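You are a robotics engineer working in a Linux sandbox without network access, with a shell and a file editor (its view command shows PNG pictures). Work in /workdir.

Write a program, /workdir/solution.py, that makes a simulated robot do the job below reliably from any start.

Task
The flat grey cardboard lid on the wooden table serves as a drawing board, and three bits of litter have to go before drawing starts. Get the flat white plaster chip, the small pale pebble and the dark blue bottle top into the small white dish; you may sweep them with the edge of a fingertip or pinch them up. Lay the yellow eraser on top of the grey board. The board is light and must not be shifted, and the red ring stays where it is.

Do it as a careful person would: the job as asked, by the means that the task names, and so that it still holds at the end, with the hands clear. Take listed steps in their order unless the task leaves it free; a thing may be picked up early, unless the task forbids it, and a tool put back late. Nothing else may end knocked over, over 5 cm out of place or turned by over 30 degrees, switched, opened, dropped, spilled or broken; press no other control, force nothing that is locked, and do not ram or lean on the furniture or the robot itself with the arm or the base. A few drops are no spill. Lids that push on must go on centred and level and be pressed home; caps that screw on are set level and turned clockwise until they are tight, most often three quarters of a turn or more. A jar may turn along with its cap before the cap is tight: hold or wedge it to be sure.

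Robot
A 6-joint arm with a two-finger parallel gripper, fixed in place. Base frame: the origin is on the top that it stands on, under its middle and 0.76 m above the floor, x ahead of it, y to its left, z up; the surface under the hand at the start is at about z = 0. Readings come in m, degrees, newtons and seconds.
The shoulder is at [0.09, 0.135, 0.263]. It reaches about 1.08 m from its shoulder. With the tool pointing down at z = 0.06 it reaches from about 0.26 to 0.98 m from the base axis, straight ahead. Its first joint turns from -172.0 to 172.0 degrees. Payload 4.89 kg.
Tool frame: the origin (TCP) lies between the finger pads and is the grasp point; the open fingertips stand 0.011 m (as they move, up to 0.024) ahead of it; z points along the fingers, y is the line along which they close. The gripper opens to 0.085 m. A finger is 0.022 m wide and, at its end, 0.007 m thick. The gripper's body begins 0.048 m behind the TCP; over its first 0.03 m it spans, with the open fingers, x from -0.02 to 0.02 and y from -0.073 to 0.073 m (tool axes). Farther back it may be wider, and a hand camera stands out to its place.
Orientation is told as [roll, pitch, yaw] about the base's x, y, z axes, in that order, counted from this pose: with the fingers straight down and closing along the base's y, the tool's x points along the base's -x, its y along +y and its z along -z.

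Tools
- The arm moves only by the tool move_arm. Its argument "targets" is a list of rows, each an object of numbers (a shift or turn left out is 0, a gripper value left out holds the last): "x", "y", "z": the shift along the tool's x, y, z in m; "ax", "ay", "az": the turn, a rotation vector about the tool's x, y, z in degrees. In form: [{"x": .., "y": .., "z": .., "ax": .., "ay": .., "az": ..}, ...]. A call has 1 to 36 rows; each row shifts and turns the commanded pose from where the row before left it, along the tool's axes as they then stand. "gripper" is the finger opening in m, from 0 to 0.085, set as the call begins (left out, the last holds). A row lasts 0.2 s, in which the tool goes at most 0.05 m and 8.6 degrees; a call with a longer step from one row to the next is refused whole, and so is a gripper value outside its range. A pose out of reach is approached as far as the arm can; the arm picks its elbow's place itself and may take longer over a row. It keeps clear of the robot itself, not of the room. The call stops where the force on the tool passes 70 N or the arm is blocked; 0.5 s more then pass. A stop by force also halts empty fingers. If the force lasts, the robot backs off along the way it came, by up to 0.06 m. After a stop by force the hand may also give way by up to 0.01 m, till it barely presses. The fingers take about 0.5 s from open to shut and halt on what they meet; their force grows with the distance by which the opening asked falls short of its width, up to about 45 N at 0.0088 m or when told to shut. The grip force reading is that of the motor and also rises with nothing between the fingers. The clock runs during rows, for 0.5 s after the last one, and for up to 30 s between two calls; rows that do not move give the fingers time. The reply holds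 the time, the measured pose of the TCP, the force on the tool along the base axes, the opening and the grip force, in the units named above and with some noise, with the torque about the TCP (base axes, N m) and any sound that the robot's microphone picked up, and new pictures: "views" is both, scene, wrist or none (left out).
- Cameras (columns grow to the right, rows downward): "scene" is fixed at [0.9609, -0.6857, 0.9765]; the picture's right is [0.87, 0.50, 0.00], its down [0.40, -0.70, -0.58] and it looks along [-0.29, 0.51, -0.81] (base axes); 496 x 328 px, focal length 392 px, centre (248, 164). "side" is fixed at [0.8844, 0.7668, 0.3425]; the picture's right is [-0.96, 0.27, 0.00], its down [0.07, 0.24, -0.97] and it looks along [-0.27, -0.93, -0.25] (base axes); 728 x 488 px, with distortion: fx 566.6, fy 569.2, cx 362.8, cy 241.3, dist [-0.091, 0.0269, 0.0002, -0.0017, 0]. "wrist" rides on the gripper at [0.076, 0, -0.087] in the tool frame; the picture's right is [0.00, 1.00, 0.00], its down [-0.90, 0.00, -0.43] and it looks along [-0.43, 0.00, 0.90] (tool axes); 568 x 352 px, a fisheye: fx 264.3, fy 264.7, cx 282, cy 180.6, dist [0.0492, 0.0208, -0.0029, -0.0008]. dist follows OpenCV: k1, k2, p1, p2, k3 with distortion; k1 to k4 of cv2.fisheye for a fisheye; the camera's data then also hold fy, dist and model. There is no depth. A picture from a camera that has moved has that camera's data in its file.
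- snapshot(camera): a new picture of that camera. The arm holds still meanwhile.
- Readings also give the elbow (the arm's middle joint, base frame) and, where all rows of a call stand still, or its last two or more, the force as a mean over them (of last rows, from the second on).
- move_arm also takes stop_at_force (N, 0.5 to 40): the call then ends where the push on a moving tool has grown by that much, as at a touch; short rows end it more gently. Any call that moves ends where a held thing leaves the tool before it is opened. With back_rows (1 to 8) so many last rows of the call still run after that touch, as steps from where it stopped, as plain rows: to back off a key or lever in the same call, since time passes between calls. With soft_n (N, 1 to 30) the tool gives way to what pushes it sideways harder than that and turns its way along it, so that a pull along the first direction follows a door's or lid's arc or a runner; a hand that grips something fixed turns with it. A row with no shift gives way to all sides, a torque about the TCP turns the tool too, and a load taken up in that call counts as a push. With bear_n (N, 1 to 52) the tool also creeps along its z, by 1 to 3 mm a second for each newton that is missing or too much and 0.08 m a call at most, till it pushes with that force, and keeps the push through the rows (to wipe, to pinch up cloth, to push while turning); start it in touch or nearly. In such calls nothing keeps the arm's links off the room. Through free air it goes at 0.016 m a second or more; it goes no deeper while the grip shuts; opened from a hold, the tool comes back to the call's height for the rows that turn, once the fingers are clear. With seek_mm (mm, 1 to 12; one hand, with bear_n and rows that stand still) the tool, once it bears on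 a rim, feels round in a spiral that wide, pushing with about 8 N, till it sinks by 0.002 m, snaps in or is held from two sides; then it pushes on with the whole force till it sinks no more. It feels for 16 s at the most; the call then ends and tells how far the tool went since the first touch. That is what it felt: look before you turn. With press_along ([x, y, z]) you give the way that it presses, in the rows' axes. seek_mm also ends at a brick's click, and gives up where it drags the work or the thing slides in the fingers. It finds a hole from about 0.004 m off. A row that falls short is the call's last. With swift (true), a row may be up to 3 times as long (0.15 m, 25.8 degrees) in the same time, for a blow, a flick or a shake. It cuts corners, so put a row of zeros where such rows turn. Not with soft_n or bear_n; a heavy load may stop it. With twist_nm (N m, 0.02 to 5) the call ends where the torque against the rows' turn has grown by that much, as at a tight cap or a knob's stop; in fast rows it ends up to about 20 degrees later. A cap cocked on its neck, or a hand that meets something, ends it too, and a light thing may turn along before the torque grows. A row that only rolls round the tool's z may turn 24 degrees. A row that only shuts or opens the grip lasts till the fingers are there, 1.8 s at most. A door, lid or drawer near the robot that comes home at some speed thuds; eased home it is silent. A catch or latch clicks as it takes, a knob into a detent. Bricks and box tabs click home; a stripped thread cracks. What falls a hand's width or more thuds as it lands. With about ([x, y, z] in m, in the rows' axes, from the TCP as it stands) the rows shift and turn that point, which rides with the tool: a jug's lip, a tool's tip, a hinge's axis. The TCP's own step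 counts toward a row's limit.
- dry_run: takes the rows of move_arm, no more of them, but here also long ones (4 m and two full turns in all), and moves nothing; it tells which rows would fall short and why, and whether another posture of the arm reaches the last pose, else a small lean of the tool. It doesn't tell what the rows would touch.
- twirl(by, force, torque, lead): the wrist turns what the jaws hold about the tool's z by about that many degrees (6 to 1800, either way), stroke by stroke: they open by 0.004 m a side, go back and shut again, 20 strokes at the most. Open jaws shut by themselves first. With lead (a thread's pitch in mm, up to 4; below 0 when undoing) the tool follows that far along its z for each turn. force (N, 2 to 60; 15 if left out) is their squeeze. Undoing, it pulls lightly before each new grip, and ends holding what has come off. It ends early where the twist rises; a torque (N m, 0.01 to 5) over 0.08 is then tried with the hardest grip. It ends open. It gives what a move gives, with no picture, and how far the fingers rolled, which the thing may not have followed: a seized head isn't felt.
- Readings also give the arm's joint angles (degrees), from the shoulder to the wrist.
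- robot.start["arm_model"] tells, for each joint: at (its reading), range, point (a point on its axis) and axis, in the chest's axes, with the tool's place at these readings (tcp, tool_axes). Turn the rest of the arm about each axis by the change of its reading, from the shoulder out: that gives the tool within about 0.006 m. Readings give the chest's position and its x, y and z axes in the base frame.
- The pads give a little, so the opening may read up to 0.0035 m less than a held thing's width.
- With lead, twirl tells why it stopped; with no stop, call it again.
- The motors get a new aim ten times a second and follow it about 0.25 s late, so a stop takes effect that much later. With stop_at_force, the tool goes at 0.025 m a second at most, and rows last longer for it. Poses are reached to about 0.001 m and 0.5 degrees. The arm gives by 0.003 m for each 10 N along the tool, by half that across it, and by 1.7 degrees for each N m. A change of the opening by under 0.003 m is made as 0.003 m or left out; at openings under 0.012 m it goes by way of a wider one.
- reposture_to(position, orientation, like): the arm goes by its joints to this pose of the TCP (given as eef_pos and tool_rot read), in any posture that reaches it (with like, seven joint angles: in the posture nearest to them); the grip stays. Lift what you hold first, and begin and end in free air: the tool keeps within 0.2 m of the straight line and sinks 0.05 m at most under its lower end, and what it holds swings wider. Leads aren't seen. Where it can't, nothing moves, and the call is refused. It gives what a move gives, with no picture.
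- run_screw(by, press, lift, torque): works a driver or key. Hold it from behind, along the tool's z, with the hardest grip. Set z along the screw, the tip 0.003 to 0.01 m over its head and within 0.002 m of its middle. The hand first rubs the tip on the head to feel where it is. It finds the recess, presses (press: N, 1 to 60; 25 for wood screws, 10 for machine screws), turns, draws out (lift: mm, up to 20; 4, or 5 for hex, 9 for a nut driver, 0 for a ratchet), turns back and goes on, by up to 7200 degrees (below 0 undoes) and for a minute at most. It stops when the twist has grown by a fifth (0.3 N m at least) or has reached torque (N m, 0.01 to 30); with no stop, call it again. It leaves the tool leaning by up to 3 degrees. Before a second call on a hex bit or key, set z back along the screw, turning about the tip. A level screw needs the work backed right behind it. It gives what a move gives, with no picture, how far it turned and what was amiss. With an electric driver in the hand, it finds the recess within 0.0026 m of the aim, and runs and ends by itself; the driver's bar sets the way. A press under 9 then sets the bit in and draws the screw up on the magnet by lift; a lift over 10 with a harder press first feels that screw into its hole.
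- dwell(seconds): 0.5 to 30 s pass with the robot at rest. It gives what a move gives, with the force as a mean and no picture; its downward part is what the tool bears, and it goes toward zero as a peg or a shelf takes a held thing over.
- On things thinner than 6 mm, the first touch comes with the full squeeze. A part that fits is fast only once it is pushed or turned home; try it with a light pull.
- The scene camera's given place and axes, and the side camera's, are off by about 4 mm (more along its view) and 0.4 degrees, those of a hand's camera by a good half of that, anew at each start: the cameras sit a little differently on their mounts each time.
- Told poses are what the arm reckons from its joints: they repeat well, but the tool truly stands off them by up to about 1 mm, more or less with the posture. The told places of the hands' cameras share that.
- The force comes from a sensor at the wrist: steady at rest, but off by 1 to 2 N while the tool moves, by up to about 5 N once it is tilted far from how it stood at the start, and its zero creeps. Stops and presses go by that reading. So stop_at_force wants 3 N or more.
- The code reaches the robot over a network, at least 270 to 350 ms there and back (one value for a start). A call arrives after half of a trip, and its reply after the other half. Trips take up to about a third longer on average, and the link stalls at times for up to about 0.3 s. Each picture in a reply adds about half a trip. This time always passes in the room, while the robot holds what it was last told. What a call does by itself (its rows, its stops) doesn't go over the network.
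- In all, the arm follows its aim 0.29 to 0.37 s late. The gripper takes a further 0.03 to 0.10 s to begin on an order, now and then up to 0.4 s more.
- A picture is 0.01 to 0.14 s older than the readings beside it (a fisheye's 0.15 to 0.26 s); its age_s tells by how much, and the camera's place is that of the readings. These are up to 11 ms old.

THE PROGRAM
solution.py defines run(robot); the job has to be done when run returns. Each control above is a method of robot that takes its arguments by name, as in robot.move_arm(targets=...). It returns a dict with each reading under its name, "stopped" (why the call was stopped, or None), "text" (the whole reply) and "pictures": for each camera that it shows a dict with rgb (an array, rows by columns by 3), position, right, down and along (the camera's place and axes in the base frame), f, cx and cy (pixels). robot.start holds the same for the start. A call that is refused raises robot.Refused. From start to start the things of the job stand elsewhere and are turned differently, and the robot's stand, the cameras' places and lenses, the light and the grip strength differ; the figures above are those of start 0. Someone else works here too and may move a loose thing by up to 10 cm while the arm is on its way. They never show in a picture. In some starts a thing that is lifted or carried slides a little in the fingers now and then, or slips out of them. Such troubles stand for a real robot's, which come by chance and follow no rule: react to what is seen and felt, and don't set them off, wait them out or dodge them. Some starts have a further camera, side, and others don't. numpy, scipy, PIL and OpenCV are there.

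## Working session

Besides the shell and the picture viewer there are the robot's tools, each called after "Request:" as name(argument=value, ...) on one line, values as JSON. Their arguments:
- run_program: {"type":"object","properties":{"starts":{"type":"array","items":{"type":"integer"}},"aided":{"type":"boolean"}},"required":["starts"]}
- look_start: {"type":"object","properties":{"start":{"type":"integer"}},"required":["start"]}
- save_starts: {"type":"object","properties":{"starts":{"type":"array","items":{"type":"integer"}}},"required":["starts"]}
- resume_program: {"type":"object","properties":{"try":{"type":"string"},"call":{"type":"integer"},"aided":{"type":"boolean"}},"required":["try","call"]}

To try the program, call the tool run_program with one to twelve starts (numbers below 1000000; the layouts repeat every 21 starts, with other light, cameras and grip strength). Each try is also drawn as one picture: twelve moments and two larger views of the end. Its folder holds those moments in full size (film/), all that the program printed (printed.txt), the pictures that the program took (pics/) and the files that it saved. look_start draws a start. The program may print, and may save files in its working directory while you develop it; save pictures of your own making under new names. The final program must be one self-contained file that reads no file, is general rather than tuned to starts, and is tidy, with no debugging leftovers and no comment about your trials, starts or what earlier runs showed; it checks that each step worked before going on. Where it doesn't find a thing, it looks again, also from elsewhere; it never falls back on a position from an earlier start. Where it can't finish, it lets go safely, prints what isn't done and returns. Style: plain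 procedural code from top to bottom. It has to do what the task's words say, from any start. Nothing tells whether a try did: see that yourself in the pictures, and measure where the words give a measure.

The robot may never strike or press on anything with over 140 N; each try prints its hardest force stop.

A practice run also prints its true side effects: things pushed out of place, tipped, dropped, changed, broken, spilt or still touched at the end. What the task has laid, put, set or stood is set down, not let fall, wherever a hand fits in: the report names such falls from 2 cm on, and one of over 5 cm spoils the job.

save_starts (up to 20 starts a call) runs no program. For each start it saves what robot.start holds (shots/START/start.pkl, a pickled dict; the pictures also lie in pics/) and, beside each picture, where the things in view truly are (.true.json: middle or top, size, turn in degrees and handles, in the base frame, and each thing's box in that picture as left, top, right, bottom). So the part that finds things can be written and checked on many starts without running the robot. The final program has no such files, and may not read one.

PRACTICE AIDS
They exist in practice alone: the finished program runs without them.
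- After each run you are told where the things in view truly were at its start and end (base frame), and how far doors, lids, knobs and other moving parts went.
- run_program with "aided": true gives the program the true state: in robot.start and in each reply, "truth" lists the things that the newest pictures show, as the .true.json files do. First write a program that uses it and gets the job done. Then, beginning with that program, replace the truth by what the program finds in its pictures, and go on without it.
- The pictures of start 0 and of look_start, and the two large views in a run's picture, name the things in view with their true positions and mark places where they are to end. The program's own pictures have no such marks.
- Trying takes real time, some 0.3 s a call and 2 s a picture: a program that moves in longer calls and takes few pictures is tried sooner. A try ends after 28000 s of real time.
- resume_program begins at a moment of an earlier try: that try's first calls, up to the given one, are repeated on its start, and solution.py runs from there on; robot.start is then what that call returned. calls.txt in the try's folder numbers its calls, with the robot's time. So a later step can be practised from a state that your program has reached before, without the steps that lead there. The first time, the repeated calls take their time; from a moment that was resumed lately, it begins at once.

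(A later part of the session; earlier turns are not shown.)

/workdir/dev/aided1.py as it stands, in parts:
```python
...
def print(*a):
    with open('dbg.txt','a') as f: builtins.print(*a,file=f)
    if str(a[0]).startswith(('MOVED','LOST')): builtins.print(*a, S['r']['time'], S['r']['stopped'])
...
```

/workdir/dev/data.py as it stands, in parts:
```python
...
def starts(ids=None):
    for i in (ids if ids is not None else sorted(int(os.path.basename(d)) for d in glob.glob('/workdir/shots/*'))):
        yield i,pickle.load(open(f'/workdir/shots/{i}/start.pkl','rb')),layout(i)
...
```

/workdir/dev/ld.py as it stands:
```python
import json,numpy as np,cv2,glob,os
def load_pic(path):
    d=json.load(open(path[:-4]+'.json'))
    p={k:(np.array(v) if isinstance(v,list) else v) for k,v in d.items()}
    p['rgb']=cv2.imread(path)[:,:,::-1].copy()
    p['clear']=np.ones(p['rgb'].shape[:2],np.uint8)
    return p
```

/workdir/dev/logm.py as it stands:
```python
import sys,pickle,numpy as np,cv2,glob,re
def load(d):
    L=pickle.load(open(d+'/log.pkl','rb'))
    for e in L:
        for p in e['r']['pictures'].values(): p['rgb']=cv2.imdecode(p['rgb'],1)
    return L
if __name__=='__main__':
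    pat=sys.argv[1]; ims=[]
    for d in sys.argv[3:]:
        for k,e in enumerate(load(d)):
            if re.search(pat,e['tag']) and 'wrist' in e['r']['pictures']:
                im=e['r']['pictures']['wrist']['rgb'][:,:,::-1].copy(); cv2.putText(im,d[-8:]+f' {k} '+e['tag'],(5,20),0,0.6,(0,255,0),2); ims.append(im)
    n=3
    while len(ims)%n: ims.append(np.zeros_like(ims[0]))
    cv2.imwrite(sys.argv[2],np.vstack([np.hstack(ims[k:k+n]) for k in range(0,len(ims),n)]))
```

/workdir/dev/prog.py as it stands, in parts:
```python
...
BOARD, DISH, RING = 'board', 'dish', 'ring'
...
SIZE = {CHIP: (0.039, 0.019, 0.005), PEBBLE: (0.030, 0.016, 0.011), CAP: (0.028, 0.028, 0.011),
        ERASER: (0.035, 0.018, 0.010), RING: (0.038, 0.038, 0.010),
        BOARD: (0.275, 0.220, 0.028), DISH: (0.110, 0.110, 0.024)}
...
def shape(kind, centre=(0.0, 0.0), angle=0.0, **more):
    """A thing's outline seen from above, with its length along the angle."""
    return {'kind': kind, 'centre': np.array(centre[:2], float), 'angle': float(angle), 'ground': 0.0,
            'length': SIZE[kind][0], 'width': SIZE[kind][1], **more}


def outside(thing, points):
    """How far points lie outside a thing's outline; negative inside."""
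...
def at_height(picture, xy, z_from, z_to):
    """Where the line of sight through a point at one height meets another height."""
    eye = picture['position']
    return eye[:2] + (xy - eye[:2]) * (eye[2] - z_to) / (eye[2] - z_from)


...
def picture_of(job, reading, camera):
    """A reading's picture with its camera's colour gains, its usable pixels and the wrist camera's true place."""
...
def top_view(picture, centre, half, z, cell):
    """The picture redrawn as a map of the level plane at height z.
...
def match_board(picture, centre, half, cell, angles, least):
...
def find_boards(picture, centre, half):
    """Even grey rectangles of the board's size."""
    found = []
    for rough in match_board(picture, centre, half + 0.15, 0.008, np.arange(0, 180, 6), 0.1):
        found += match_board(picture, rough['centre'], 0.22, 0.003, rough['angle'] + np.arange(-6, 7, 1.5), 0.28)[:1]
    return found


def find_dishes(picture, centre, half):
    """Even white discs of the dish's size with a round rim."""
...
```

Request:
run_program(starts=[9126,9127,9128,9129,9130,9131,9132,9133,9134,412346,655552,987661], aided=false)

```text
start 9126: the program ran to its end; ended at 207 s after 95 calls; force stops 0; side effects: none; picture: runs/048_start9126/film.png
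truly, at the start (base frame, m): plaster chip middle [0.442, -0.491, 0.031], turned 155.0 degrees; trinket dish middle [0.652, -0.109, 0.012], turned 45.0 degrees; pebble middle [0.495, -0.404, 0.032], turned 155.0 degrees; bottle top middle [0.563, -0.492, 0.034], turned 155.0 degrees; eraser middle [0.287, -0.512, 0.005], turned 55.0 degrees; shoe box lid middle [0.527, -0.475, 0.014], turned 155.0 degrees
truly, at the end (base frame, m): plaster chip middle [0.653, -0.122, 0.011], turned -102.0 degrees; trinket dish middle [0.652, -0.109, 0.012], turned 45.0 degrees; pebble middle [0.663, -0.1, 0.012], turned -44.0 degrees; bottle top middle [0.639, -0.093, 0.014], turned 156.0 degrees; eraser middle [0.526, -0.474, 0.033], turned 44.0 degrees; shoe box lid middle [0.527, -0.475, 0.014], turned 155.0 degrees
Done: the litter is in the dish and the eraser lies on the board.

start 9127: the program ran to its end; ended at 197 s after 95 calls; force stops 0; side effects: none; picture: runs/048_start9127/film.png
truly, at the start (base frame, m): plaster chip middle [0.676, -0.637, 0.031], turned -76.0 degrees; trinket dish middle [0.715, -0.194, 0.012], turned 27.0 degrees; pebble middle [0.575, -0.65, 0.032], turned -76.0 degrees; bottle top middle [0.601, -0.542, 0.034], turned -76.0 degrees; eraser middle [0.264, -0.572, 0.005], turned 123.0 degrees; shoe box lid middle [0.61, -0.581, 0.014], turned -76.0 degrees; curtain ring middle [0.36, -0.384, 0.005], turned 90.0 degrees
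truly, at the end (base frame, m): plaster chip middle [0.714, -0.207, 0.011], turned -110.0 degrees; trinket dish middle [0.717, -0.194, 0.012], turned 25.0 degrees; pebble middle [0.73, -0.186, 0.012], turned -53.0 degrees; bottle top middle [0.704, -0.178, 0.014], turned -83.0 degrees; eraser middle [0.61, -0.582, 0.033], turned 44.0 degrees; shoe box lid middle [0.61, -0.581, 0.014], turned -76.0 degrees; curtain ring middle [0.36, -0.384, 0.005], turned 90.0 degrees
Done: the litter is in the dish and the eraser lies on the board.

start 9128: the program ran to its end; ended at 199 s after 95 calls; force stops 0; side effects: none; picture: runs/048_start9128/film.png
truly, at the start (base frame, m): plaster chip middle [0.376, -0.479, 0.031], turned 146.0 degrees; trinket dish middle [0.267, -0.264, 0.012], turned -22.0 degrees; pebble middle [0.442, -0.401, 0.032], turned 146.0 degrees; bottle top middle [0.496, -0.499, 0.034], turned 146.0 degrees; eraser middle [-0.001, -0.632, 0.005], turned 46.0 degrees; shoe box lid middle [0.462, -0.477, 0.014], turned 146.0 degrees; curtain ring middle [0.053, -0.463, 0.005], turned 135.0 degrees
truly, at the end (base frame, m): plaster chip middle [0.262, -0.276, 0.011], turned -144.0 degrees; trinket dish middle [0.268, -0.264, 0.012], turned -24.0 degrees; pebble middle [0.283, -0.265, 0.012], turned -88.0 degrees; bottle top middle [0.269, -0.243, 0.014], turned 100.0 degrees; eraser middle [0.464, -0.477, 0.033], turned 40.0 degrees; shoe box lid middle [0.462, -0.477, 0.014], turned 146.0 degrees
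Done: the litter is in the dish and the eraser lies on the board.

start 9129: the program ran to its end; ended at 190 s after 95 calls; force stops 0; side effects: none; picture: runs/048_start9129/film.png
truly, at the start (base frame, m): plaster chip middle [0.459, -0.399, 0.031], turned 19.0 degrees; trinket dish middle [0.665, -0.369, 0.012], turned 86.0 degrees; pebble middle [0.48, -0.499, 0.032], turned 19.0 degrees; bottle top middle [0.37, -0.482, 0.034], turned 19.0 degrees; eraser middle [0.638, 0.021, 0.005], turned -31.0 degrees; shoe box lid middle [0.408, -0.469, 0.014], turned 19.0 degrees
truly, at the end (base frame, m): plaster chip middle [0.657, -0.38, 0.011], turned 60.0 degrees; trinket dish middle [0.665, -0.369, 0.012], turned 86.0 degrees; pebble middle [0.683, -0.367, 0.012], turned 111.0 degrees; bottle top middle [0.657, -0.351, 0.014], turned 8.0 degrees; eraser middle [0.408, -0.468, 0.033], turned -143.0 degrees; shoe box lid middle [0.408, -0.469, 0.014], turned 19.0 degrees
Done: the litter is in the dish and the eraser lies on the board.

start 9130: the program ran to its end; ended at 202 s after 95 calls; force stops 0; side effects: none; picture: runs/048_start9130/film.png
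truly, at the start (base frame, m): plaster chip middle [0.323, -0.447, 0.031], turned 23.0 degrees; trinket dish middle [0.706, -0.583, 0.012], turned -143.0 degrees; pebble middle [0.352, -0.545, 0.032], turned 23.0 degrees; bottle top middle [0.241, -0.537, 0.034], turned 23.0 degrees; eraser middle [0.477, -0.222, 0.005], turned 31.0 degrees; shoe box lid middle [0.278, -0.521, 0.014], turned 23.0 degrees; curtain ring middle [0.55, -0.228, 0.005], turned 0.0 degrees
truly, at the end (base frame, m): plaster chip middle [0.698, -0.591, 0.011], turned 44.0 degrees; trinket dish middle [0.708, -0.583, 0.012], turned -145.0 degrees; pebble middle [0.726, -0.579, 0.012], turned 95.0 degrees; bottle top middle [0.702, -0.563, 0.014], turned 31.0 degrees; eraser middle [0.278, -0.519, 0.033], turned 23.0 degrees; shoe box lid middle [0.278, -0.521, 0.014], turned 23.0 degrees
Done: the litter is in the dish and the eraser lies on the board.

start 9131: the program ran to its end; ended at 207 s after 95 calls; force stops 0; side effects: none; picture: runs/048_start9131/film.png
truly, at the start (base frame, m): plaster chip middle [0.601, -0.672, 0.031], turned -110.0 degrees; trinket dish middle [0.607, -0.051, 0.012], turned 46.0 degrees; pebble middle [0.51, -0.626, 0.032], turned -110.0 degrees; bottle top middle [0.592, -0.55, 0.034], turned -110.0 degrees; eraser middle [0.181, -0.542, 0.005], turned -38.0 degrees; shoe box lid middle [0.578, -0.588, 0.014], turned -110.0 degrees
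truly, at the end (base frame, m): plaster chip middle [0.609, -0.064, 0.011], turned -95.0 degrees; trinket dish middle [0.607, -0.051, 0.012], turned 46.0 degrees; pebble middle [0.619, -0.043, 0.012], turned -53.0 degrees; bottle top middle [0.595, -0.035, 0.014], turned -121.0 degrees; eraser middle [0.58, -0.589, 0.033], turned 41.0 degrees; shoe box lid middle [0.578, -0.588, 0.014], turned -110.0 degrees
Done: the litter is in the dish and the eraser lies on the board.

start 9132: the program ran to its end; ended at 194 s after 95 calls; force stops 0; side effects: none; picture: runs/048_start9132/film.png
truly, at the start (base frame, m): plaster chip middle [0.319, -0.351, 0.031], turned 174.0 degrees; trinket dish middle [0.612, -0.672, 0.012], turned -22.0 degrees; pebble middle [0.341, -0.251, 0.032], turned 174.0 degrees; bottle top middle [0.434, -0.313, 0.034], turned 174.0 degrees; eraser middle [0.522, -0.031, 0.005], turned 12.0 degrees; shoe box lid middle [0.395, -0.308, 0.014], turned 174.0 degrees; curtain ring middle [0.674, -0.264, 0.005], turned -45.0 degrees
truly, at the end (base frame, m): plaster chip middle [0.602, -0.682, 0.011], turned -141.0 degrees; trinket dish middle [0.612, -0.673, 0.012], turned -22.0 degrees; pebble middle [0.625, -0.674, 0.012], turned -86.0 degrees; bottle top middle [0.61, -0.655, 0.014], turned 132.0 degrees; eraser middle [0.394, -0.307, 0.033], turned 47.0 degrees; shoe box lid middle [0.395, -0.308, 0.014], turned 174.0 degrees; curtain ring middle [0.674, -0.264, 0.005], turned -45.0 degrees
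Done: the litter is in the dish and the eraser lies on the board.

start 9133: the program ran to its end; ended at 216 s after 95 calls; force stops 0; side effects: none; picture: runs/048_start9133/film.png
truly, at the start (base frame, m): plaster chip middle [0.412, -0.3, 0.031], turned -56.0 degrees; trinket dish middle [0.675, -0.692, 0.012], turned -128.0 degrees; pebble middle [0.321, -0.347, 0.032], turned -56.0 degrees; bottle top middle [0.308, -0.236, 0.034], turned -56.0 degrees; eraser middle [0.43, -0.078, 0.005], turned 66.0 degrees; shoe box lid middle [0.33, -0.269, 0.014], turned -56.0 degrees
truly, at the end (base frame, m): plaster chip middle [0.668, -0.702, 0.011], turned -138.0 degrees; trinket dish middle [0.675, -0.692, 0.012], turned -128.0 degrees; pebble middle [0.694, -0.686, 0.012], turned 105.0 degrees; bottle top middle [0.67, -0.671, 0.016], turned -82.0 degrees; eraser middle [0.33, -0.268, 0.033], turned 45.0 degrees; shoe box lid middle [0.33, -0.269, 0.014], turned -56.0 degrees
Done: the litter is in the dish and the eraser lies on the board.

start 9134: the program ran to its end; ended at 203 s after 95 calls; force stops 0; side effects: none; picture: runs/048_start9134/film.png
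truly, at the start (base frame, m): plaster chip middle [0.554, -0.29, 0.031], turned -27.0 degrees; trinket dish middle [0.596, -0.523, 0.012], turned -44.0 degrees; pebble middle [0.497, -0.375, 0.032], turned -27.0 degrees; bottle top middle [0.433, -0.284, 0.034], turned -27.0 degrees; eraser middle [0.647, 0.212, 0.005], turned 142.0 degrees; shoe box lid middle [0.468, -0.302, 0.014], turned -27.0 degrees; curtain ring middle [0.713, -0.135, 0.005], turned -45.0 degrees
truly, at the end (base frame, m): plaster chip middle [0.583, -0.533, 0.011], turned 45.0 degrees; trinket dish middle [0.595, -0.525, 0.012], turned -45.0 degrees; pebble middle [0.612, -0.525, 0.012], turned 90.0 degrees; bottle top middle [0.592, -0.508, 0.014], turned -69.0 degrees; eraser middle [0.466, -0.304, 0.033], turned 53.0 degrees; shoe box lid middle [0.468, -0.303, 0.014], turned -27.0 degrees; curtain ring middle [0.713, -0.135, 0.005], turned -45.0 degrees
Done: the litter is in the dish and the eraser lies on the board.

start 412346: the program ran to its end; ended at 204 s after 95 calls; force stops 0; side effects: none; picture: runs/048_start412346/film.png
truly, at the start (base frame, m): plaster chip middle [0.417, -0.059, 0.031], turned 168.0 degrees; trinket dish middle [0.773, 0.008, 0.012], turned -138.0 degrees; pebble middle [0.449, 0.038, 0.032], turned 168.0 degrees; bottle top middle [0.535, -0.032, 0.034], turned 168.0 degrees; eraser middle [0.499, 0.339, 0.005], turned 57.0 degrees; shoe box lid middle [0.496, -0.024, 0.014], turned 168.0 degrees; curtain ring middle [0.476, 0.29, 0.005], turned 0.0 degrees
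truly, at the end (base frame, m): plaster chip middle [0.771, -0.004, 0.011], turned 89.0 degrees; trinket dish middle [0.773, 0.008, 0.012], turned -138.0 degrees; pebble middle [0.785, 0.022, 0.012], turned 137.0 degrees; bottle top middle [0.759, 0.019, 0.014], turned 141.0 degrees; eraser middle [0.496, -0.023, 0.033], turned -93.0 degrees; shoe box lid middle [0.496, -0.024, 0.014], turned 168.0 degrees; curtain ring middle [0.476, 0.29, 0.005], turned 0.0 degrees
Done: the litter is in the dish and the eraser lies on the board.

start 655552: the program ran to its end; ended at 195 s after 95 calls; force stops 0; side effects: none; picture: runs/048_start655552/film.png
truly, at the start (base frame, m): plaster chip middle [0.323, -0.447, 0.031], turned 23.0 degrees; trinket dish middle [0.706, -0.583, 0.012], turned -143.0 degrees; pebble middle [0.352, -0.545, 0.032], turned 23.0 degrees; bottle top middle [0.241, -0.537, 0.034], turned 23.0 degrees; eraser middle [0.477, -0.222, 0.005], turned 31.0 degrees; shoe box lid middle [0.278, -0.521, 0.014], turned 23.0 degrees
truly, at the end (base frame, m): plaster chip middle [0.696, -0.593, 0.011], turned 46.0 degrees; trinket dish middle [0.706, -0.583, 0.012], turned -143.0 degrees; pebble middle [0.723, -0.584, 0.012], turned 102.0 degrees; bottle top middle [0.701, -0.564, 0.014], turned 30.0 degrees; eraser middle [0.275, -0.521, 0.033], turned 22.0 degrees; shoe box lid middle [0.278, -0.521, 0.014], turned 23.0 degrees
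Done: the litter is in the dish and the eraser lies on the board.

start 987661: the program ran to its end; ended at 202 s after 95 calls; force stops 0; side effects: none; picture: runs/048_start987661/film.png
truly, at the start (base frame, m): plaster chip middle [0.812, -0.131, 0.031], turned -144.0 degrees; trinket dish middle [0.568, 0.244, 0.012], turned 160.0 degrees; pebble middle [0.761, -0.042, 0.032], turned -144.0 degrees; bottle top middle [0.872, -0.025, 0.034], turned -144.0 degrees; eraser middle [0.39, -0.286, 0.005], turned -151.0 degrees; shoe box lid middle [0.839, -0.049, 0.014], turned -144.0 degrees; curtain ring middle [0.46, -0.035, 0.005], turned 135.0 degrees
truly, at the end (base frame, m): plaster chip middle [0.576, 0.233, 0.011], turned -66.0 degrees; trinket dish middle [0.569, 0.244, 0.012], turned 159.0 degrees; pebble middle [0.573, 0.258, 0.012], turned -9.0 degrees; bottle top middle [0.55, 0.249, 0.014], turned -153.0 degrees; eraser middle [0.841, -0.049, 0.033], turned -94.0 degrees; shoe box lid middle [0.839, -0.049, 0.014], turned -144.0 degrees
Done: the litter is in the dish and the eraser lies on the board.
```

View /workdir/runs/047_start9121/film.png

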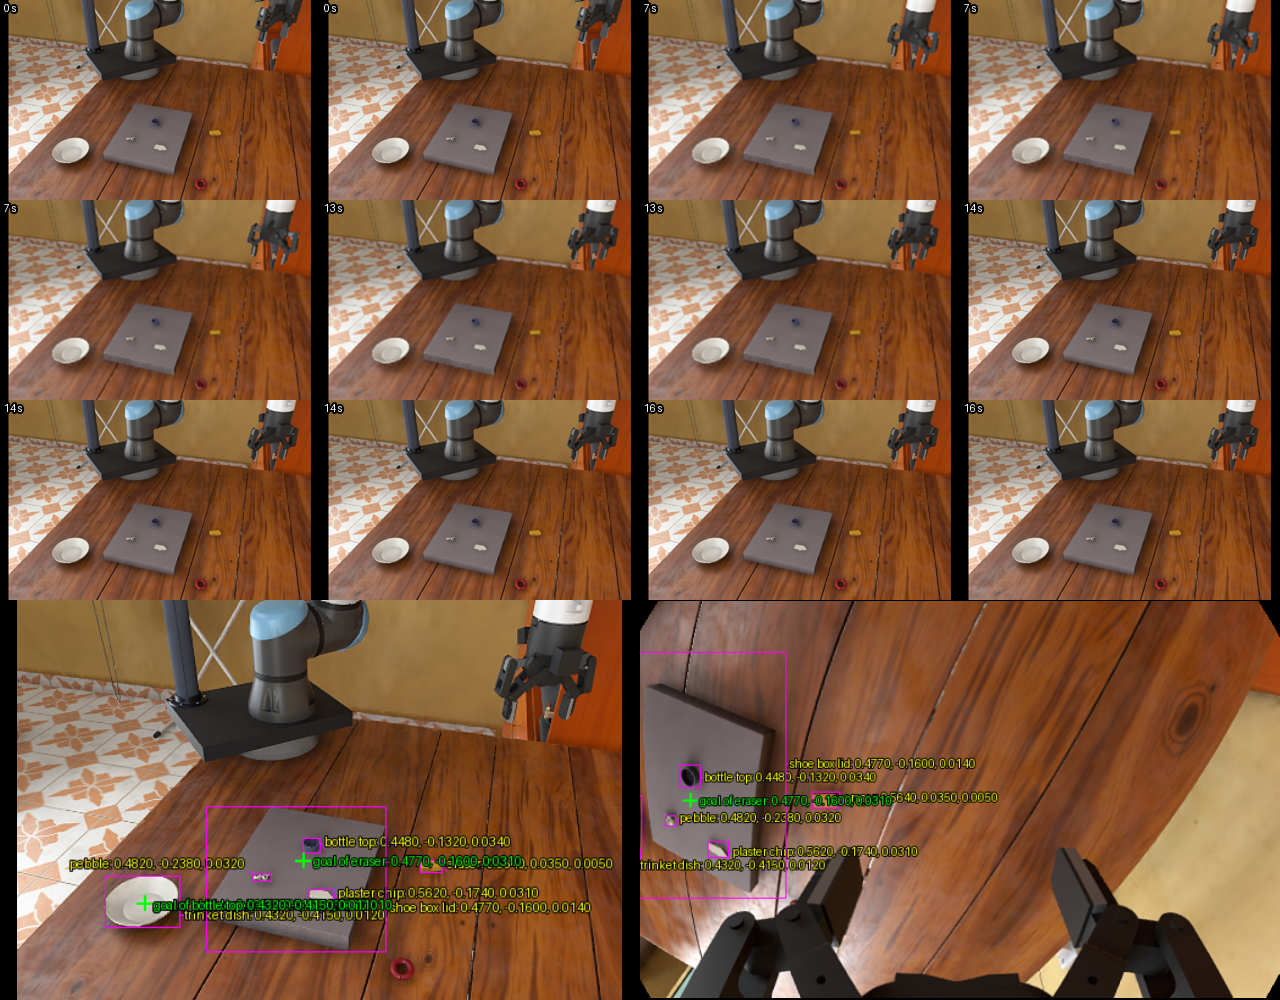

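```bash
cd /workdir && cmp solution.py dev/prog.py && cat runs/047_start9121/calls.txt && ls runs/047_start9121/pics && cat runs/047_start9121/pics/000_scene.json && cat dev/data.py && ls shots | wc -l
```

```text
1 2.5 s move_arm
2 2.8 s snapshot
3 7.0 s move_arm
4 7.4 s snapshot
5 12.8 s move_arm
6 13.2 s snapshot
7 13.9 s snapshot
8 15.5 s move_arm
000_scene.json
000_scene.png
000_side.json
000_side.png
000_wrist.json
000_wrist.png
002_wrist.json
002_wrist.png
005_wrist.json
005_wrist.png
008_wrist.json
008_wrist.png
009_scene.json
009_scene.png
{"position": [1.1057, -0.4672, 0.6239], "right": [0.4733, 0.8809, 0.0], "down": [0.4934, -0.2651, -0.8285], "along": [-0.7298, 0.3921, -0.5601], "f": 450.6, "cx": 248.0, "cy": 164.0, "age_s": 0.061}import pickle,json,glob,numpy as np,cv2,os,sys
sys.path.insert(0,'/workdir/dev')
from logm import load
from scipy.spatial.transform import Rotation as Rot
_L={}
def layout(i):
    k=i%21
    if k not in _L:
        T={}
        for j in range(k,160,21):
            for f in glob.glob(f'/workdir/shots/{j}/pics/*.true.json'):
                for t in json.load(open(f))['things']: T[t['name']]=t
        _L[k]=T
    return _L[k]
def starts(ids=None):
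    for i in (ids if ids is not None else sorted(int(os.path.basename(d)) for d in glob.glob('/workdir/shots/*'))):
        yield i,pickle.load(open(f'/workdir/shots/{i}/start.pkl','rb')),layout(i)
def logs(pat='runs/*'):
    for d in sorted(glob.glob('/workdir/'+pat)):
        if os.path.exists(d+'/log.pkl'):
            for k,e in enumerate(load(d)):
                yield f'{os.path.basename(d)}:{k}',e['tag'],e['r'],e['T']
160
```

Request:
save_starts(starts=[9121])

```text
shots/9121: start.pkl, pics/000_scene.true.json, pics/000_wrist.true.json, pics/000_side.true.json
```

```bash
cd /workdir/dev && cat > t9121.py <<'EOF'
from data import *
from prog import *
np.set_printoptions(precision=3,suppress=True)
for i,s,T in starts([9121]):
    job={'gains':{'scene':np.ones(3),'wrist':np.ones(3)},'mount_error':np.zeros(3),'known':{},'misses':[],'reading':s}
    p=picture_of(job,s,'scene')
    middle = at_height(p, (p['position'] + p['along'])[:2], p['position'][2] + p['along'][2], 0.0)
    print('middle',middle, s['eef_pos'])
    print([(d['centre'],d['score']) for d in find_dishes(p,middle,0.6)])
    print([(d['centre'],d['score']) for d in find_boards(p,middle,0.6)])
    print([(d['centre'],d['score']) for d in match_board(p, middle, .75, 0.008, np.arange(0, 180, 6), 0.01)])
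    for n,k in (('trinket dish',DISH),('shoe box lid',BOARD)):
        t=shape(k,T[n]['centre'],T[n]['yaw']); v=top_view(p,t['centre'],0.15,SIZE[k][2],0.002); m=outside(t,v['xy'])<-0.01
        print(n,[np.percentile(v[c][m],[5,50,95]) for c in('light','red','blue')], np.median(v['rgb'][m],0))
    cv2.imwrite('m1.png',cv2.resize(p['rgb'][:,:,::-1],None,fx=2,fy=2))
EOF
python3 t9121.py
```

```text
middle [ 0.293 -0.03 ] [0.5586, 0.2194, 0.3107]
[]
[]
[]
trinket dish [array([5.015, 5.188, 5.339]), array([0.216, 0.363, 0.409]), array([-0.241, -0.214, -0.193])] [253.636 175.122 140.067]
shoe box lid [array([4.379, 4.538, 4.639]), array([0.441, 0.458, 0.476]), array([-0.191, -0.171, -0.158])] [143.564  89.494  75.025]
```

View /workdir/dev/m1.png

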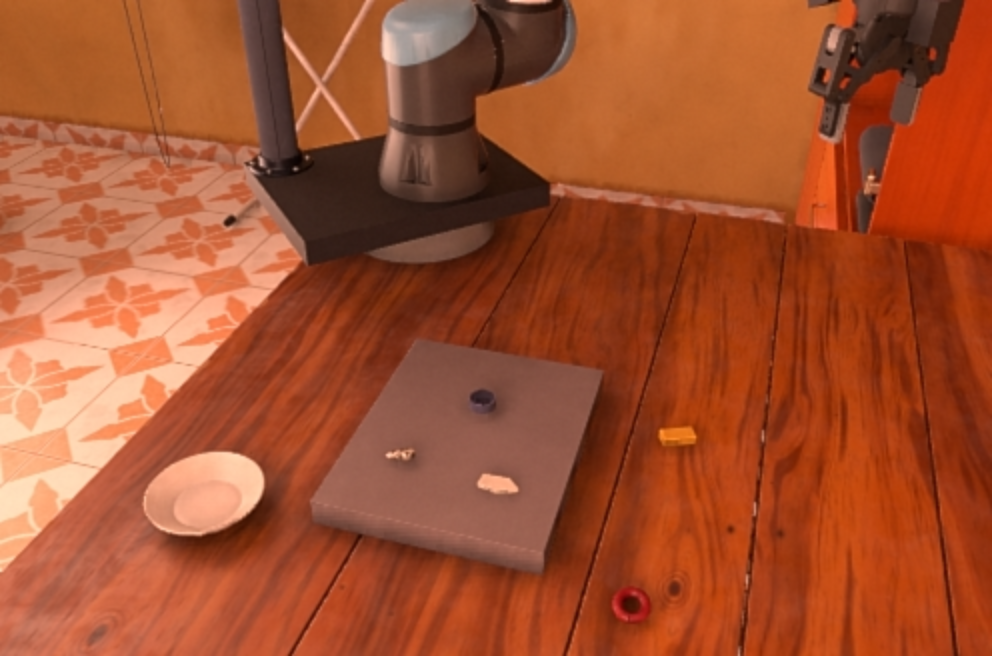

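Request:
save_starts(starts=[20000,20001,20002,20003,20004,20005,20006,20007,20008,20009,20010,20011,20012,20013,20014,20015,20016,20017,20018,20019])

```text
shots/20000: start.pkl, pics/000_scene.true.json, pics/000_wrist.true.json, pics/000_side.true.json
shots/20001: start.pkl, pics/000_scene.true.json, pics/000_wrist.true.json, pics/000_side.true.json
shots/20002: start.pkl, pics/000_scene.true.json, pics/000_wrist.true.json, pics/000_side.true.json
shots/20003: start.pkl, pics/000_scene.true.json, pics/000_wrist.true.json, pics/000_side.true.json
shots/20004: start.pkl, pics/000_scene.true.json, pics/000_wrist.true.json, pics/000_side.true.json
shots/20005: start.pkl, pics/000_scene.true.json, pics/000_wrist.true.json, pics/000_side.true.json
shots/20006: start.pkl, pics/000_scene.true.json, pics/000_wrist.true.json, pics/000_side.true.json
shots/20007: start.pkl, pics/000_scene.true.json, pics/000_wrist.true.json, pics/000_side.true.json
shots/20008: start.pkl, pics/000_scene.true.json, pics/000_wrist.true.json, pics/000_side.true.json
shots/20009: start.pkl, pics/000_scene.true.json, pics/000_wrist.true.json, pics/000_side.true.json
shots/20010: start.pkl, pics/000_scene.true.json, pics/000_wrist.true.json, pics/000_side.true.json
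shots/20011: start.pkl, pics/000_scene.true.json, pics/000_wrist.true.json, pics/000_side.true.json
shots/20012: start.pkl, pics/000_scene.true.json, pics/000_wrist.true.json, pics/000_side.true.json
shots/20013: start.pkl, pics/000_scene.true.json, pics/000_wrist.true.json, pics/000_side.true.json
shots/20014: start.pkl, pics/000_scene.true.json, pics/000_wrist.true.json, pics/000_side.true.json
shots/20015: start.pkl, pics/000_scene.true.json, pics/000_wrist.true.json, pics/000_side.true.json
shots/20016: start.pkl, pics/000_scene.true.json, pics/000_wrist.true.json, pics/000_side.true.json
shots/20017: start.pkl, pics/000_scene.true.json, pics/000_wrist.true.json, pics/000_side.true.json
shots/20018: start.pkl, pics/000_scene.true.json, pics/000_wrist.true.json, pics/000_side.true.json
shots/20019: start.pkl, pics/000_scene.true.json, pics/000_wrist.true.json, pics/000_side.true.json
```

Request:
save_starts(starts=[20020,20021,20022,20023,20024,20025,20026,20027,20028,20029,20030,20031,20032,20033,20034,20035,20036,20037,20038,20039])

```text
shots/20020: start.pkl, pics/000_scene.true.json, pics/000_wrist.true.json, pics/000_side.true.json
shots/20021: start.pkl, pics/000_scene.true.json, pics/000_wrist.true.json, pics/000_side.true.json
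shots/20022: start.pkl, pics/000_scene.true.json, pics/000_wrist.true.json, pics/000_side.true.json
shots/20023: start.pkl, pics/000_scene.true.json, pics/000_wrist.true.json, pics/000_side.true.json
shots/20024: start.pkl, pics/000_scene.true.json, pics/000_wrist.true.json, pics/000_side.true.json
shots/20025: start.pkl, pics/000_scene.true.json, pics/000_wrist.true.json, pics/000_side.true.json
shots/20026: start.pkl, pics/000_scene.true.json, pics/000_wrist.true.json, pics/000_side.true.json
shots/20027: start.pkl, pics/000_scene.true.json, pics/000_wrist.true.json, pics/000_side.true.json
shots/20028: start.pkl, pics/000_scene.true.json, pics/000_wrist.true.json, pics/000_side.true.json
shots/20029: start.pkl, pics/000_scene.true.json, pics/000_wrist.true.json, pics/000_side.true.json
shots/20030: start.pkl, pics/000_scene.true.json, pics/000_wrist.true.json, pics/000_side.true.json
shots/20031: start.pkl, pics/000_scene.true.json, pics/000_wrist.true.json, pics/000_side.true.json
shots/20032: start.pkl, pics/000_scene.true.json, pics/000_wrist.true.json, pics/000_side.true.json
shots/20033: start.pkl, pics/000_scene.true.json, pics/000_wrist.true.json, pics/000_side.true.json
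shots/20034: start.pkl, pics/000_scene.true.json, pics/000_wrist.true.json, pics/000_side.true.json
shots/20035: start.pkl, pics/000_scene.true.json, pics/000_wrist.true.json, pics/000_side.true.json
shots/20036: start.pkl, pics/000_scene.true.json, pics/000_wrist.true.json, pics/000_side.true.json
shots/20037: start.pkl, pics/000_scene.true.json, pics/000_wrist.true.json, pics/000_side.true.json
shots/20038: start.pkl, pics/000_scene.true.json, pics/000_wrist.true.json, pics/000_side.true.json
shots/20039: start.pkl, pics/000_scene.true.json, pics/000_wrist.true.json, pics/000_side.true.json
```

Request:
save_starts(starts=[20040,20041,20042,20043,20044,20045,20046,20047,20048,20049,20050,20051,20052,20053,20054,20055,20056,20057,20058,20059])

```text
shots/20040: start.pkl, pics/000_scene.true.json, pics/000_wrist.true.json, pics/000_side.true.json
shots/20041: start.pkl, pics/000_scene.true.json, pics/000_wrist.true.json, pics/000_side.true.json
shots/20042: start.pkl, pics/000_scene.true.json, pics/000_wrist.true.json, pics/000_side.true.json
shots/20043: start.pkl, pics/000_scene.true.json, pics/000_wrist.true.json, pics/000_side.true.json
shots/20044: start.pkl, pics/000_scene.true.json, pics/000_wrist.true.json, pics/000_side.true.json
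shots/20045: start.pkl, pics/000_scene.true.json, pics/000_wrist.true.json, pics/000_side.true.json
shots/20046: start.pkl, pics/000_scene.true.json, pics/000_wrist.true.json, pics/000_side.true.json
shots/20047: start.pkl, pics/000_scene.true.json, pics/000_wrist.true.json, pics/000_side.true.json
shots/20048: start.pkl, pics/000_scene.true.json, pics/000_wrist.true.json, pics/000_side.true.json
shots/20049: start.pkl, pics/000_scene.true.json, pics/000_wrist.true.json, pics/000_side.true.json
shots/20050: start.pkl, pics/000_scene.true.json, pics/000_wrist.true.json, pics/000_side.true.json
shots/20051: start.pkl, pics/000_scene.true.json, pics/000_wrist.true.json, pics/000_side.true.json
shots/20052: start.pkl, pics/000_scene.true.json, pics/000_wrist.true.json, pics/000_side.true.json
shots/20053: start.pkl, pics/000_scene.true.json, pics/000_wrist.true.json, pics/000_side.true.json
shots/20054: start.pkl, pics/000_scene.true.json, pics/000_wrist.true.json, pics/000_side.true.json
shots/20055: start.pkl, pics/000_scene.true.json, pics/000_wrist.true.json, pics/000_side.true.json
shots/20056: start.pkl, pics/000_scene.true.json, pics/000_wrist.true.json, pics/000_side.true.json
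shots/20057: start.pkl, pics/000_scene.true.json, pics/000_wrist.true.json, pics/000_side.true.json
shots/20058: start.pkl, pics/000_scene.true.json, pics/000_wrist.true.json, pics/000_side.true.json
shots/20059: start.pkl, pics/000_scene.true.json, pics/000_wrist.true.json, pics/000_side.true.json
```

Request:
save_starts(starts=[20060,20061,20062,20063,20064,20065,20066,20067,20068,20069,20070,20071,20072,20073,20074,20075,20076,20077,20078,20079])

```text
shots/20060: start.pkl, pics/000_scene.true.json, pics/000_wrist.true.json, pics/000_side.true.json
shots/20061: start.pkl, pics/000_scene.true.json, pics/000_wrist.true.json, pics/000_side.true.json
shots/20062: start.pkl, pics/000_scene.true.json, pics/000_wrist.true.json, pics/000_side.true.json
shots/20063: start.pkl, pics/000_scene.true.json, pics/000_wrist.true.json, pics/000_side.true.json
shots/20064: start.pkl, pics/000_scene.true.json, pics/000_wrist.true.json, pics/000_side.true.json
shots/20065: start.pkl, pics/000_scene.true.json, pics/000_wrist.true.json, pics/000_side.true.json
shots/20066: start.pkl, pics/000_scene.true.json, pics/000_wrist.true.json, pics/000_side.true.json
shots/20067: start.pkl, pics/000_scene.true.json, pics/000_wrist.true.json, pics/000_side.true.json
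shots/20068: start.pkl, pics/000_scene.true.json, pics/000_wrist.true.json, pics/000_side.true.json
shots/20069: start.pkl, pics/000_scene.true.json, pics/000_wrist.true.json, pics/000_side.true.json
shots/20070: start.pkl, pics/000_scene.true.json, pics/000_wrist.true.json, pics/000_side.true.json
shots/20071: start.pkl, pics/000_scene.true.json, pics/000_wrist.true.json, pics/000_side.true.json
shots/20072: start.pkl, pics/000_scene.true.json, pics/000_wrist.true.json, pics/000_side.true.json
shots/20073: start.pkl, pics/000_scene.true.json, pics/000_wrist.true.json, pics/000_side.true.json
shots/20074: start.pkl, pics/000_scene.true.json, pics/000_wrist.true.json, pics/000_side.true.json
shots/20075: start.pkl, pics/000_scene.true.json, pics/000_wrist.true.json, pics/000_side.true.json
shots/20076: start.pkl, pics/000_scene.true.json, pics/000_wrist.true.json, pics/000_side.true.json
shots/20077: start.pkl, pics/000_scene.true.json, pics/000_wrist.true.json, pics/000_side.true.json
shots/20078: start.pkl, pics/000_scene.true.json, pics/000_wrist.true.json, pics/000_side.true.json
shots/20079: start.pkl, pics/000_scene.true.json, pics/000_wrist.true.json, pics/000_side.true.json
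```

Request:
save_starts(starts=[20080,20081,20082,20083,20084,20085,20086,20087,20088,20089,20090,20091,20092,20093,20094,20095,20096,20097,20098,20099])

```text
shots/20080: start.pkl, pics/000_scene.true.json, pics/000_wrist.true.json, pics/000_side.true.json
shots/20081: start.pkl, pics/000_scene.true.json, pics/000_wrist.true.json, pics/000_side.true.json
shots/20082: start.pkl, pics/000_scene.true.json, pics/000_wrist.true.json, pics/000_side.true.json
shots/20083: start.pkl, pics/000_scene.true.json, pics/000_wrist.true.json, pics/000_side.true.json
shots/20084: start.pkl, pics/000_scene.true.json, pics/000_wrist.true.json, pics/000_side.true.json
shots/20085: start.pkl, pics/000_scene.true.json, pics/000_wrist.true.json, pics/000_side.true.json
shots/20086: start.pkl, pics/000_scene.true.json, pics/000_wrist.true.json, pics/000_side.true.json
shots/20087: start.pkl, pics/000_scene.true.json, pics/000_wrist.true.json, pics/000_side.true.json
shots/20088: start.pkl, pics/000_scene.true.json, pics/000_wrist.true.json, pics/000_side.true.json
shots/20089: start.pkl, pics/000_scene.true.json, pics/000_wrist.true.json, pics/000_side.true.json
shots/20090: start.pkl, pics/000_scene.true.json, pics/000_wrist.true.json, pics/000_side.true.json
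shots/20091: start.pkl, pics/000_scene.true.json, pics/000_wrist.true.json, pics/000_side.true.json
shots/20092: start.pkl, pics/000_scene.true.json, pics/000_wrist.true.json, pics/000_side.true.json
shots/20093: start.pkl, pics/000_scene.true.json, pics/000_wrist.true.json, pics/000_side.true.json
shots/20094: start.pkl, pics/000_scene.true.json, pics/000_wrist.true.json, pics/000_side.true.json
shots/20095: start.pkl, pics/000_scene.true.json, pics/000_wrist.true.json, pics/000_side.true.json
shots/20096: start.pkl, pics/000_scene.true.json, pics/000_wrist.true.json, pics/000_side.true.json
shots/20097: start.pkl, pics/000_scene.true.json, pics/000_wrist.true.json, pics/000_side.true.json
shots/20098: start.pkl, pics/000_scene.true.json, pics/000_wrist.true.json, pics/000_side.true.json
shots/20099: start.pkl, pics/000_scene.true.json, pics/000_wrist.true.json, pics/000_side.true.json
```

Request:
save_starts(starts=[20100,20101,20102,20103,20104,20105,20106,20107,20108,20109,20110,20111,20112,20113,20114,20115,20116,20117,20118,20119])

```text
shots/20100: start.pkl, pics/000_scene.true.json, pics/000_wrist.true.json, pics/000_side.true.json
shots/20101: start.pkl, pics/000_scene.true.json, pics/000_wrist.true.json, pics/000_side.true.json
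shots/20102: start.pkl, pics/000_scene.true.json, pics/000_wrist.true.json, pics/000_side.true.json
shots/20103: start.pkl, pics/000_scene.true.json, pics/000_wrist.true.json, pics/000_side.true.json
shots/20104: start.pkl, pics/000_scene.true.json, pics/000_wrist.true.json, pics/000_side.true.json
shots/20105: start.pkl, pics/000_scene.true.json, pics/000_wrist.true.json, pics/000_side.true.json
shots/20106: start.pkl, pics/000_scene.true.json, pics/000_wrist.true.json, pics/000_side.true.json
shots/20107: start.pkl, pics/000_scene.true.json, pics/000_wrist.true.json, pics/000_side.true.json
shots/20108: start.pkl, pics/000_scene.true.json, pics/000_wrist.true.json, pics/000_side.true.json
shots/20109: start.pkl, pics/000_scene.true.json, pics/000_wrist.true.json, pics/000_side.true.json
shots/20110: start.pkl, pics/000_scene.true.json, pics/000_wrist.true.json, pics/000_side.true.json
shots/20111: start.pkl, pics/000_scene.true.json, pics/000_wrist.true.json, pics/000_side.true.json
shots/20112: start.pkl, pics/000_scene.true.json, pics/000_wrist.true.json, pics/000_side.true.json
shots/20113: start.pkl, pics/000_scene.true.json, pics/000_wrist.true.json, pics/000_side.true.json
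shots/20114: start.pkl, pics/000_scene.true.json, pics/000_wrist.true.json, pics/000_side.true.json
shots/20115: start.pkl, pics/000_scene.true.json, pics/000_wrist.true.json, pics/000_side.true.json
shots/20116: start.pkl, pics/000_scene.true.json, pics/000_wrist.true.json, pics/000_side.true.json
shots/20117: start.pkl, pics/000_scene.true.json, pics/000_wrist.true.json, pics/000_side.true.json
shots/20118: start.pkl, pics/000_scene.true.json, pics/000_wrist.true.json, pics/000_side.true.json
shots/20119: start.pkl, pics/000_scene.true.json, pics/000_wrist.true.json, pics/000_side.true.json
```

Request:
save_starts(starts=[20120,20121,20122,20123,20124,20125,20126,20127,20128,20129,20130,20131,20132,20133,20134,20135,20136,20137,20138,20139])

```text
shots/20120: start.pkl, pics/000_scene.true.json, pics/000_wrist.true.json, pics/000_side.true.json
shots/20121: start.pkl, pics/000_scene.true.json, pics/000_wrist.true.json, pics/000_side.true.json
shots/20122: start.pkl, pics/000_scene.true.json, pics/000_wrist.true.json, pics/000_side.true.json
shots/20123: start.pkl, pics/000_scene.true.json, pics/000_wrist.true.json, pics/000_side.true.json
shots/20124: start.pkl, pics/000_scene.true.json, pics/000_wrist.true.json, pics/000_side.true.json
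shots/20125: start.pkl, pics/000_scene.true.json, pics/000_wrist.true.json, pics/000_side.true.json
shots/20126: start.pkl, pics/000_scene.true.json, pics/000_wrist.true.json, pics/000_side.true.json
shots/20127: start.pkl, pics/000_scene.true.json, pics/000_wrist.true.json, pics/000_side.true.json
shots/20128: start.pkl, pics/000_scene.true.json, pics/000_wrist.true.json, pics/000_side.true.json
shots/20129: start.pkl, pics/000_scene.true.json, pics/000_wrist.true.json, pics/000_side.true.json
shots/20130: start.pkl, pics/000_scene.true.json, pics/000_wrist.true.json, pics/000_side.true.json
shots/20131: start.pkl, pics/000_scene.true.json, pics/000_wrist.true.json, pics/000_side.true.json
shots/20132: start.pkl, pics/000_scene.true.json, pics/000_wrist.true.json, pics/000_side.true.json
shots/20133: start.pkl, pics/000_scene.true.json, pics/000_wrist.true.json, pics/000_side.true.json
shots/20134: start.pkl, pics/000_scene.true.json, pics/000_wrist.true.json, pics/000_side.true.json
shots/20135: start.pkl, pics/000_scene.true.json, pics/000_wrist.true.json, pics/000_side.true.json
shots/20136: start.pkl, pics/000_scene.true.json, pics/000_wrist.true.json, pics/000_side.true.json
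shots/20137: start.pkl, pics/000_scene.true.json, pics/000_wrist.true.json, pics/000_side.true.json
shots/20138: start.pkl, pics/000_scene.true.json, pics/000_wrist.true.json, pics/000_side.true.json
shots/20139: start.pkl, pics/000_scene.true.json, pics/000_wrist.true.json, pics/000_side.true.json
```

Request:
save_starts(starts=[20140,20141,20142,20143,20144,20145,20146,20147,20148,20149,20150,20151,20152,20153,20154,20155,20156,20157,20158,20159])

```text
shots/20140: start.pkl, pics/000_scene.true.json, pics/000_wrist.true.json, pics/000_side.true.json
shots/20141: start.pkl, pics/000_scene.true.json, pics/000_wrist.true.json, pics/000_side.true.json
shots/20142: start.pkl, pics/000_scene.true.json, pics/000_wrist.true.json, pics/000_side.true.json
shots/20143: start.pkl, pics/000_scene.true.json, pics/000_wrist.true.json, pics/000_side.true.json
shots/20144: start.pkl, pics/000_scene.true.json, pics/000_wrist.true.json, pics/000_side.true.json
shots/20145: start.pkl, pics/000_scene.true.json, pics/000_wrist.true.json, pics/000_side.true.json
shots/20146: start.pkl, pics/000_scene.true.json, pics/000_wrist.true.json, pics/000_side.true.json
shots/20147: start.pkl, pics/000_scene.true.json, pics/000_wrist.true.json, pics/000_side.true.json
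shots/20148: start.pkl, pics/000_scene.true.json, pics/000_wrist.true.json, pics/000_side.true.json
shots/20149: start.pkl, pics/000_scene.true.json, pics/000_wrist.true.json, pics/000_side.true.json
shots/20150: start.pkl, pics/000_scene.true.json, pics/000_wrist.true.json, pics/000_side.true.json
shots/20151: start.pkl, pics/000_scene.true.json, pics/000_wrist.true.json, pics/000_side.true.json
shots/20152: start.pkl, pics/000_scene.true.json, pics/000_wrist.true.json, pics/000_side.true.json
shots/20153: start.pkl, pics/000_scene.true.json, pics/000_wrist.true.json, pics/000_side.true.json
shots/20154: start.pkl, pics/000_scene.true.json, pics/000_wrist.true.json, pics/000_side.true.json
shots/20155: start.pkl, pics/000_scene.true.json, pics/000_wrist.true.json, pics/000_side.true.json
shots/20156: start.pkl, pics/000_scene.true.json, pics/000_wrist.true.json, pics/000_side.true.json
shots/20157: start.pkl, pics/000_scene.true.json, pics/000_wrist.true.json, pics/000_side.true.json
shots/20158: start.pkl, pics/000_scene.true.json, pics/000_wrist.true.json, pics/000_side.true.json
shots/20159: start.pkl, pics/000_scene.true.json, pics/000_wrist.true.json, pics/000_side.true.json
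```

Request:
save_starts(starts=[20160,20161,20162,20163,20164,20165,20166,20167,20168,20169,20170,20171,20172,20173,20174,20175,20176,20177,20178,20179])

```text
shots/20160: start.pkl, pics/000_scene.true.json, pics/000_wrist.true.json, pics/000_side.true.json
shots/20161: start.pkl, pics/000_scene.true.json, pics/000_wrist.true.json, pics/000_side.true.json
shots/20162: start.pkl, pics/000_scene.true.json, pics/000_wrist.true.json, pics/000_side.true.json
shots/20163: start.pkl, pics/000_scene.true.json, pics/000_wrist.true.json, pics/000_side.true.json
shots/20164: start.pkl, pics/000_scene.true.json, pics/000_wrist.true.json, pics/000_side.true.json
shots/20165: start.pkl, pics/000_scene.true.json, pics/000_wrist.true.json, pics/000_side.true.json
shots/20166: start.pkl, pics/000_scene.true.json, pics/000_wrist.true.json, pics/000_side.true.json
shots/20167: start.pkl, pics/000_scene.true.json, pics/000_wrist.true.json, pics/000_side.true.json
shots/20168: start.pkl, pics/000_scene.true.json, pics/000_wrist.true.json, pics/000_side.true.json
shots/20169: start.pkl, pics/000_scene.true.json, pics/000_wrist.true.json, pics/000_side.true.json
shots/20170: start.pkl, pics/000_scene.true.json, pics/000_wrist.true.json, pics/000_side.true.json
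shots/20171: start.pkl, pics/000_scene.true.json, pics/000_wrist.true.json, pics/000_side.true.json
shots/20172: start.pkl, pics/000_scene.true.json, pics/000_wrist.true.json, pics/000_side.true.json
shots/20173: start.pkl, pics/000_scene.true.json, pics/000_wrist.true.json, pics/000_side.true.json
shots/20174: start.pkl, pics/000_scene.true.json, pics/000_wrist.true.json, pics/000_side.true.json
shots/20175: start.pkl, pics/000_scene.true.json, pics/000_wrist.true.json, pics/000_side.true.json
shots/20176: start.pkl, pics/000_scene.true.json, pics/000_wrist.true.json, pics/000_side.true.json
shots/20177: start.pkl, pics/000_scene.true.json, pics/000_wrist.true.json, pics/000_side.true.json
shots/20178: start.pkl, pics/000_scene.true.json, pics/000_wrist.true.json, pics/000_side.true.json
shots/20179: start.pkl, pics/000_scene.true.json, pics/000_wrist.true.json, pics/000_side.true.json
```

Request:
save_starts(starts=[20180,20181,20182,20183,20184,20185,20186,20187,20188,20189,20190,20191,20192,20193,20194,20195,20196,20197,20198,20199])

```text
shots/20180: start.pkl, pics/000_scene.true.json, pics/000_wrist.true.json, pics/000_side.true.json
shots/20181: start.pkl, pics/000_scene.true.json, pics/000_wrist.true.json, pics/000_side.true.json
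shots/20182: start.pkl, pics/000_scene.true.json, pics/000_wrist.true.json, pics/000_side.true.json
shots/20183: start.pkl, pics/000_scene.true.json, pics/000_wrist.true.json, pics/000_side.true.json
shots/20184: start.pkl, pics/000_scene.true.json, pics/000_wrist.true.json, pics/000_side.true.json
shots/20185: start.pkl, pics/000_scene.true.json, pics/000_wrist.true.json, pics/000_side.true.json
shots/20186: start.pkl, pics/000_scene.true.json, pics/000_wrist.true.json, pics/000_side.true.json
shots/20187: start.pkl, pics/000_scene.true.json, pics/000_wrist.true.json, pics/000_side.true.json
shots/20188: start.pkl, pics/000_scene.true.json, pics/000_wrist.true.json, pics/000_side.true.json
shots/20189: start.pkl, pics/000_scene.true.json, pics/000_wrist.true.json, pics/000_side.true.json
shots/20190: start.pkl, pics/000_scene.true.json, pics/000_wrist.true.json, pics/000_side.true.json
shots/20191: start.pkl, pics/000_scene.true.json, pics/000_wrist.true.json, pics/000_side.true.json
shots/20192: start.pkl, pics/000_scene.true.json, pics/000_wrist.true.json, pics/000_side.true.json
shots/20193: start.pkl, pics/000_scene.true.json, pics/000_wrist.true.json, pics/000_side.true.json
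shots/20194: start.pkl, pics/000_scene.true.json, pics/000_wrist.true.json, pics/000_side.true.json
shots/20195: start.pkl, pics/000_scene.true.json, pics/000_wrist.true.json, pics/000_side.true.json
shots/20196: start.pkl, pics/000_scene.true.json, pics/000_wrist.true.json, pics/000_side.true.json
shots/20197: start.pkl, pics/000_scene.true.json, pics/000_wrist.true.json, pics/000_side.true.json
shots/20198: start.pkl, pics/000_scene.true.json, pics/000_wrist.true.json, pics/000_side.true.json
shots/20199: start.pkl, pics/000_scene.true.json, pics/000_wrist.true.json, pics/000_side.true.json
```

```bash
cd /workdir && df -h . | tail -1 && nproc && ls shots | wc -l && cat dev/t_cast.py
```

```text
/dev/vda        252G  8.1G   74G  10% /
2
361
from data import *
from prog import *
from ld import *
np.set_printoptions(precision=2,suppress=True,linewidth=220)
def col(p,c,z,r0,r1):
    v=top_view(p,np.array(c[:2]),r1+.002,z,0.001 if r1<0.06 else 0.003); d=np.linalg.norm(v['xy']-c[:2],axis=-1); m=(d>=r0)&(d<r1)
    if v['seen'][m].mean()<0.8: return None
    m&=v['seen']; return [np.median(v[k][m]) for k in('light','red','blue')]
R={}
for i,s,T in starts():
    for cam in('scene','wrist'):
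        p=picture_of(s,cam)
        b=col(p,np.array(T['shoe box lid']['centre']),0.028,0,0.1); d=col(p,np.array(T['trinket dish']['centre']),0.016,0,0.04)
        if b: R.setdefault(cam+' board',[]).append(b+[i])
        if d: R.setdefault(cam+' dish',[]).append(d+[i])
seen=set()
for d in sorted(glob.glob('/workdir/runs/0*_start*')):
    i=int(d.split('start')[1])
    if i in seen or d.split('/')[-1][:3]<'012': continue
    seen.add(i); T=layout(i); fs=sorted(glob.glob(d+'/pics/*_wrist.png'))[1:8]
    if len(fs)<7: continue
    ps=[load_pic(f) for f in fs]
    dd=[col(p,np.array(T['trinket dish']['centre']),0.016,0,0.04) for p in ps[:4]]; bb=[col(p,np.array(T['shoe box lid']['centre']),0.028,0,0.1) for p in ps[4:6]]
    if all(dd) and all(bb):
        print(i,'board',np.array(bb).ravel(),'dish',np.mean(dd,0),np.ptp(dd,axis=0),'diff',np.mean(dd,0)-bb[0])
        R.setdefault('run board',[]).append(bb[0]+[i]); R.setdefault('run dish',[]).append(list(np.mean(dd,0))+[i])
for k,v in R.items():
    a=np.array(v); print(k,len(a)); print(np.percentile(a[:,:3],[0,2,10,50,90,98,100],axis=0).T, a[:,:3].std(0))
pickle.dump(R,open('cast.pkl','wb'))
```

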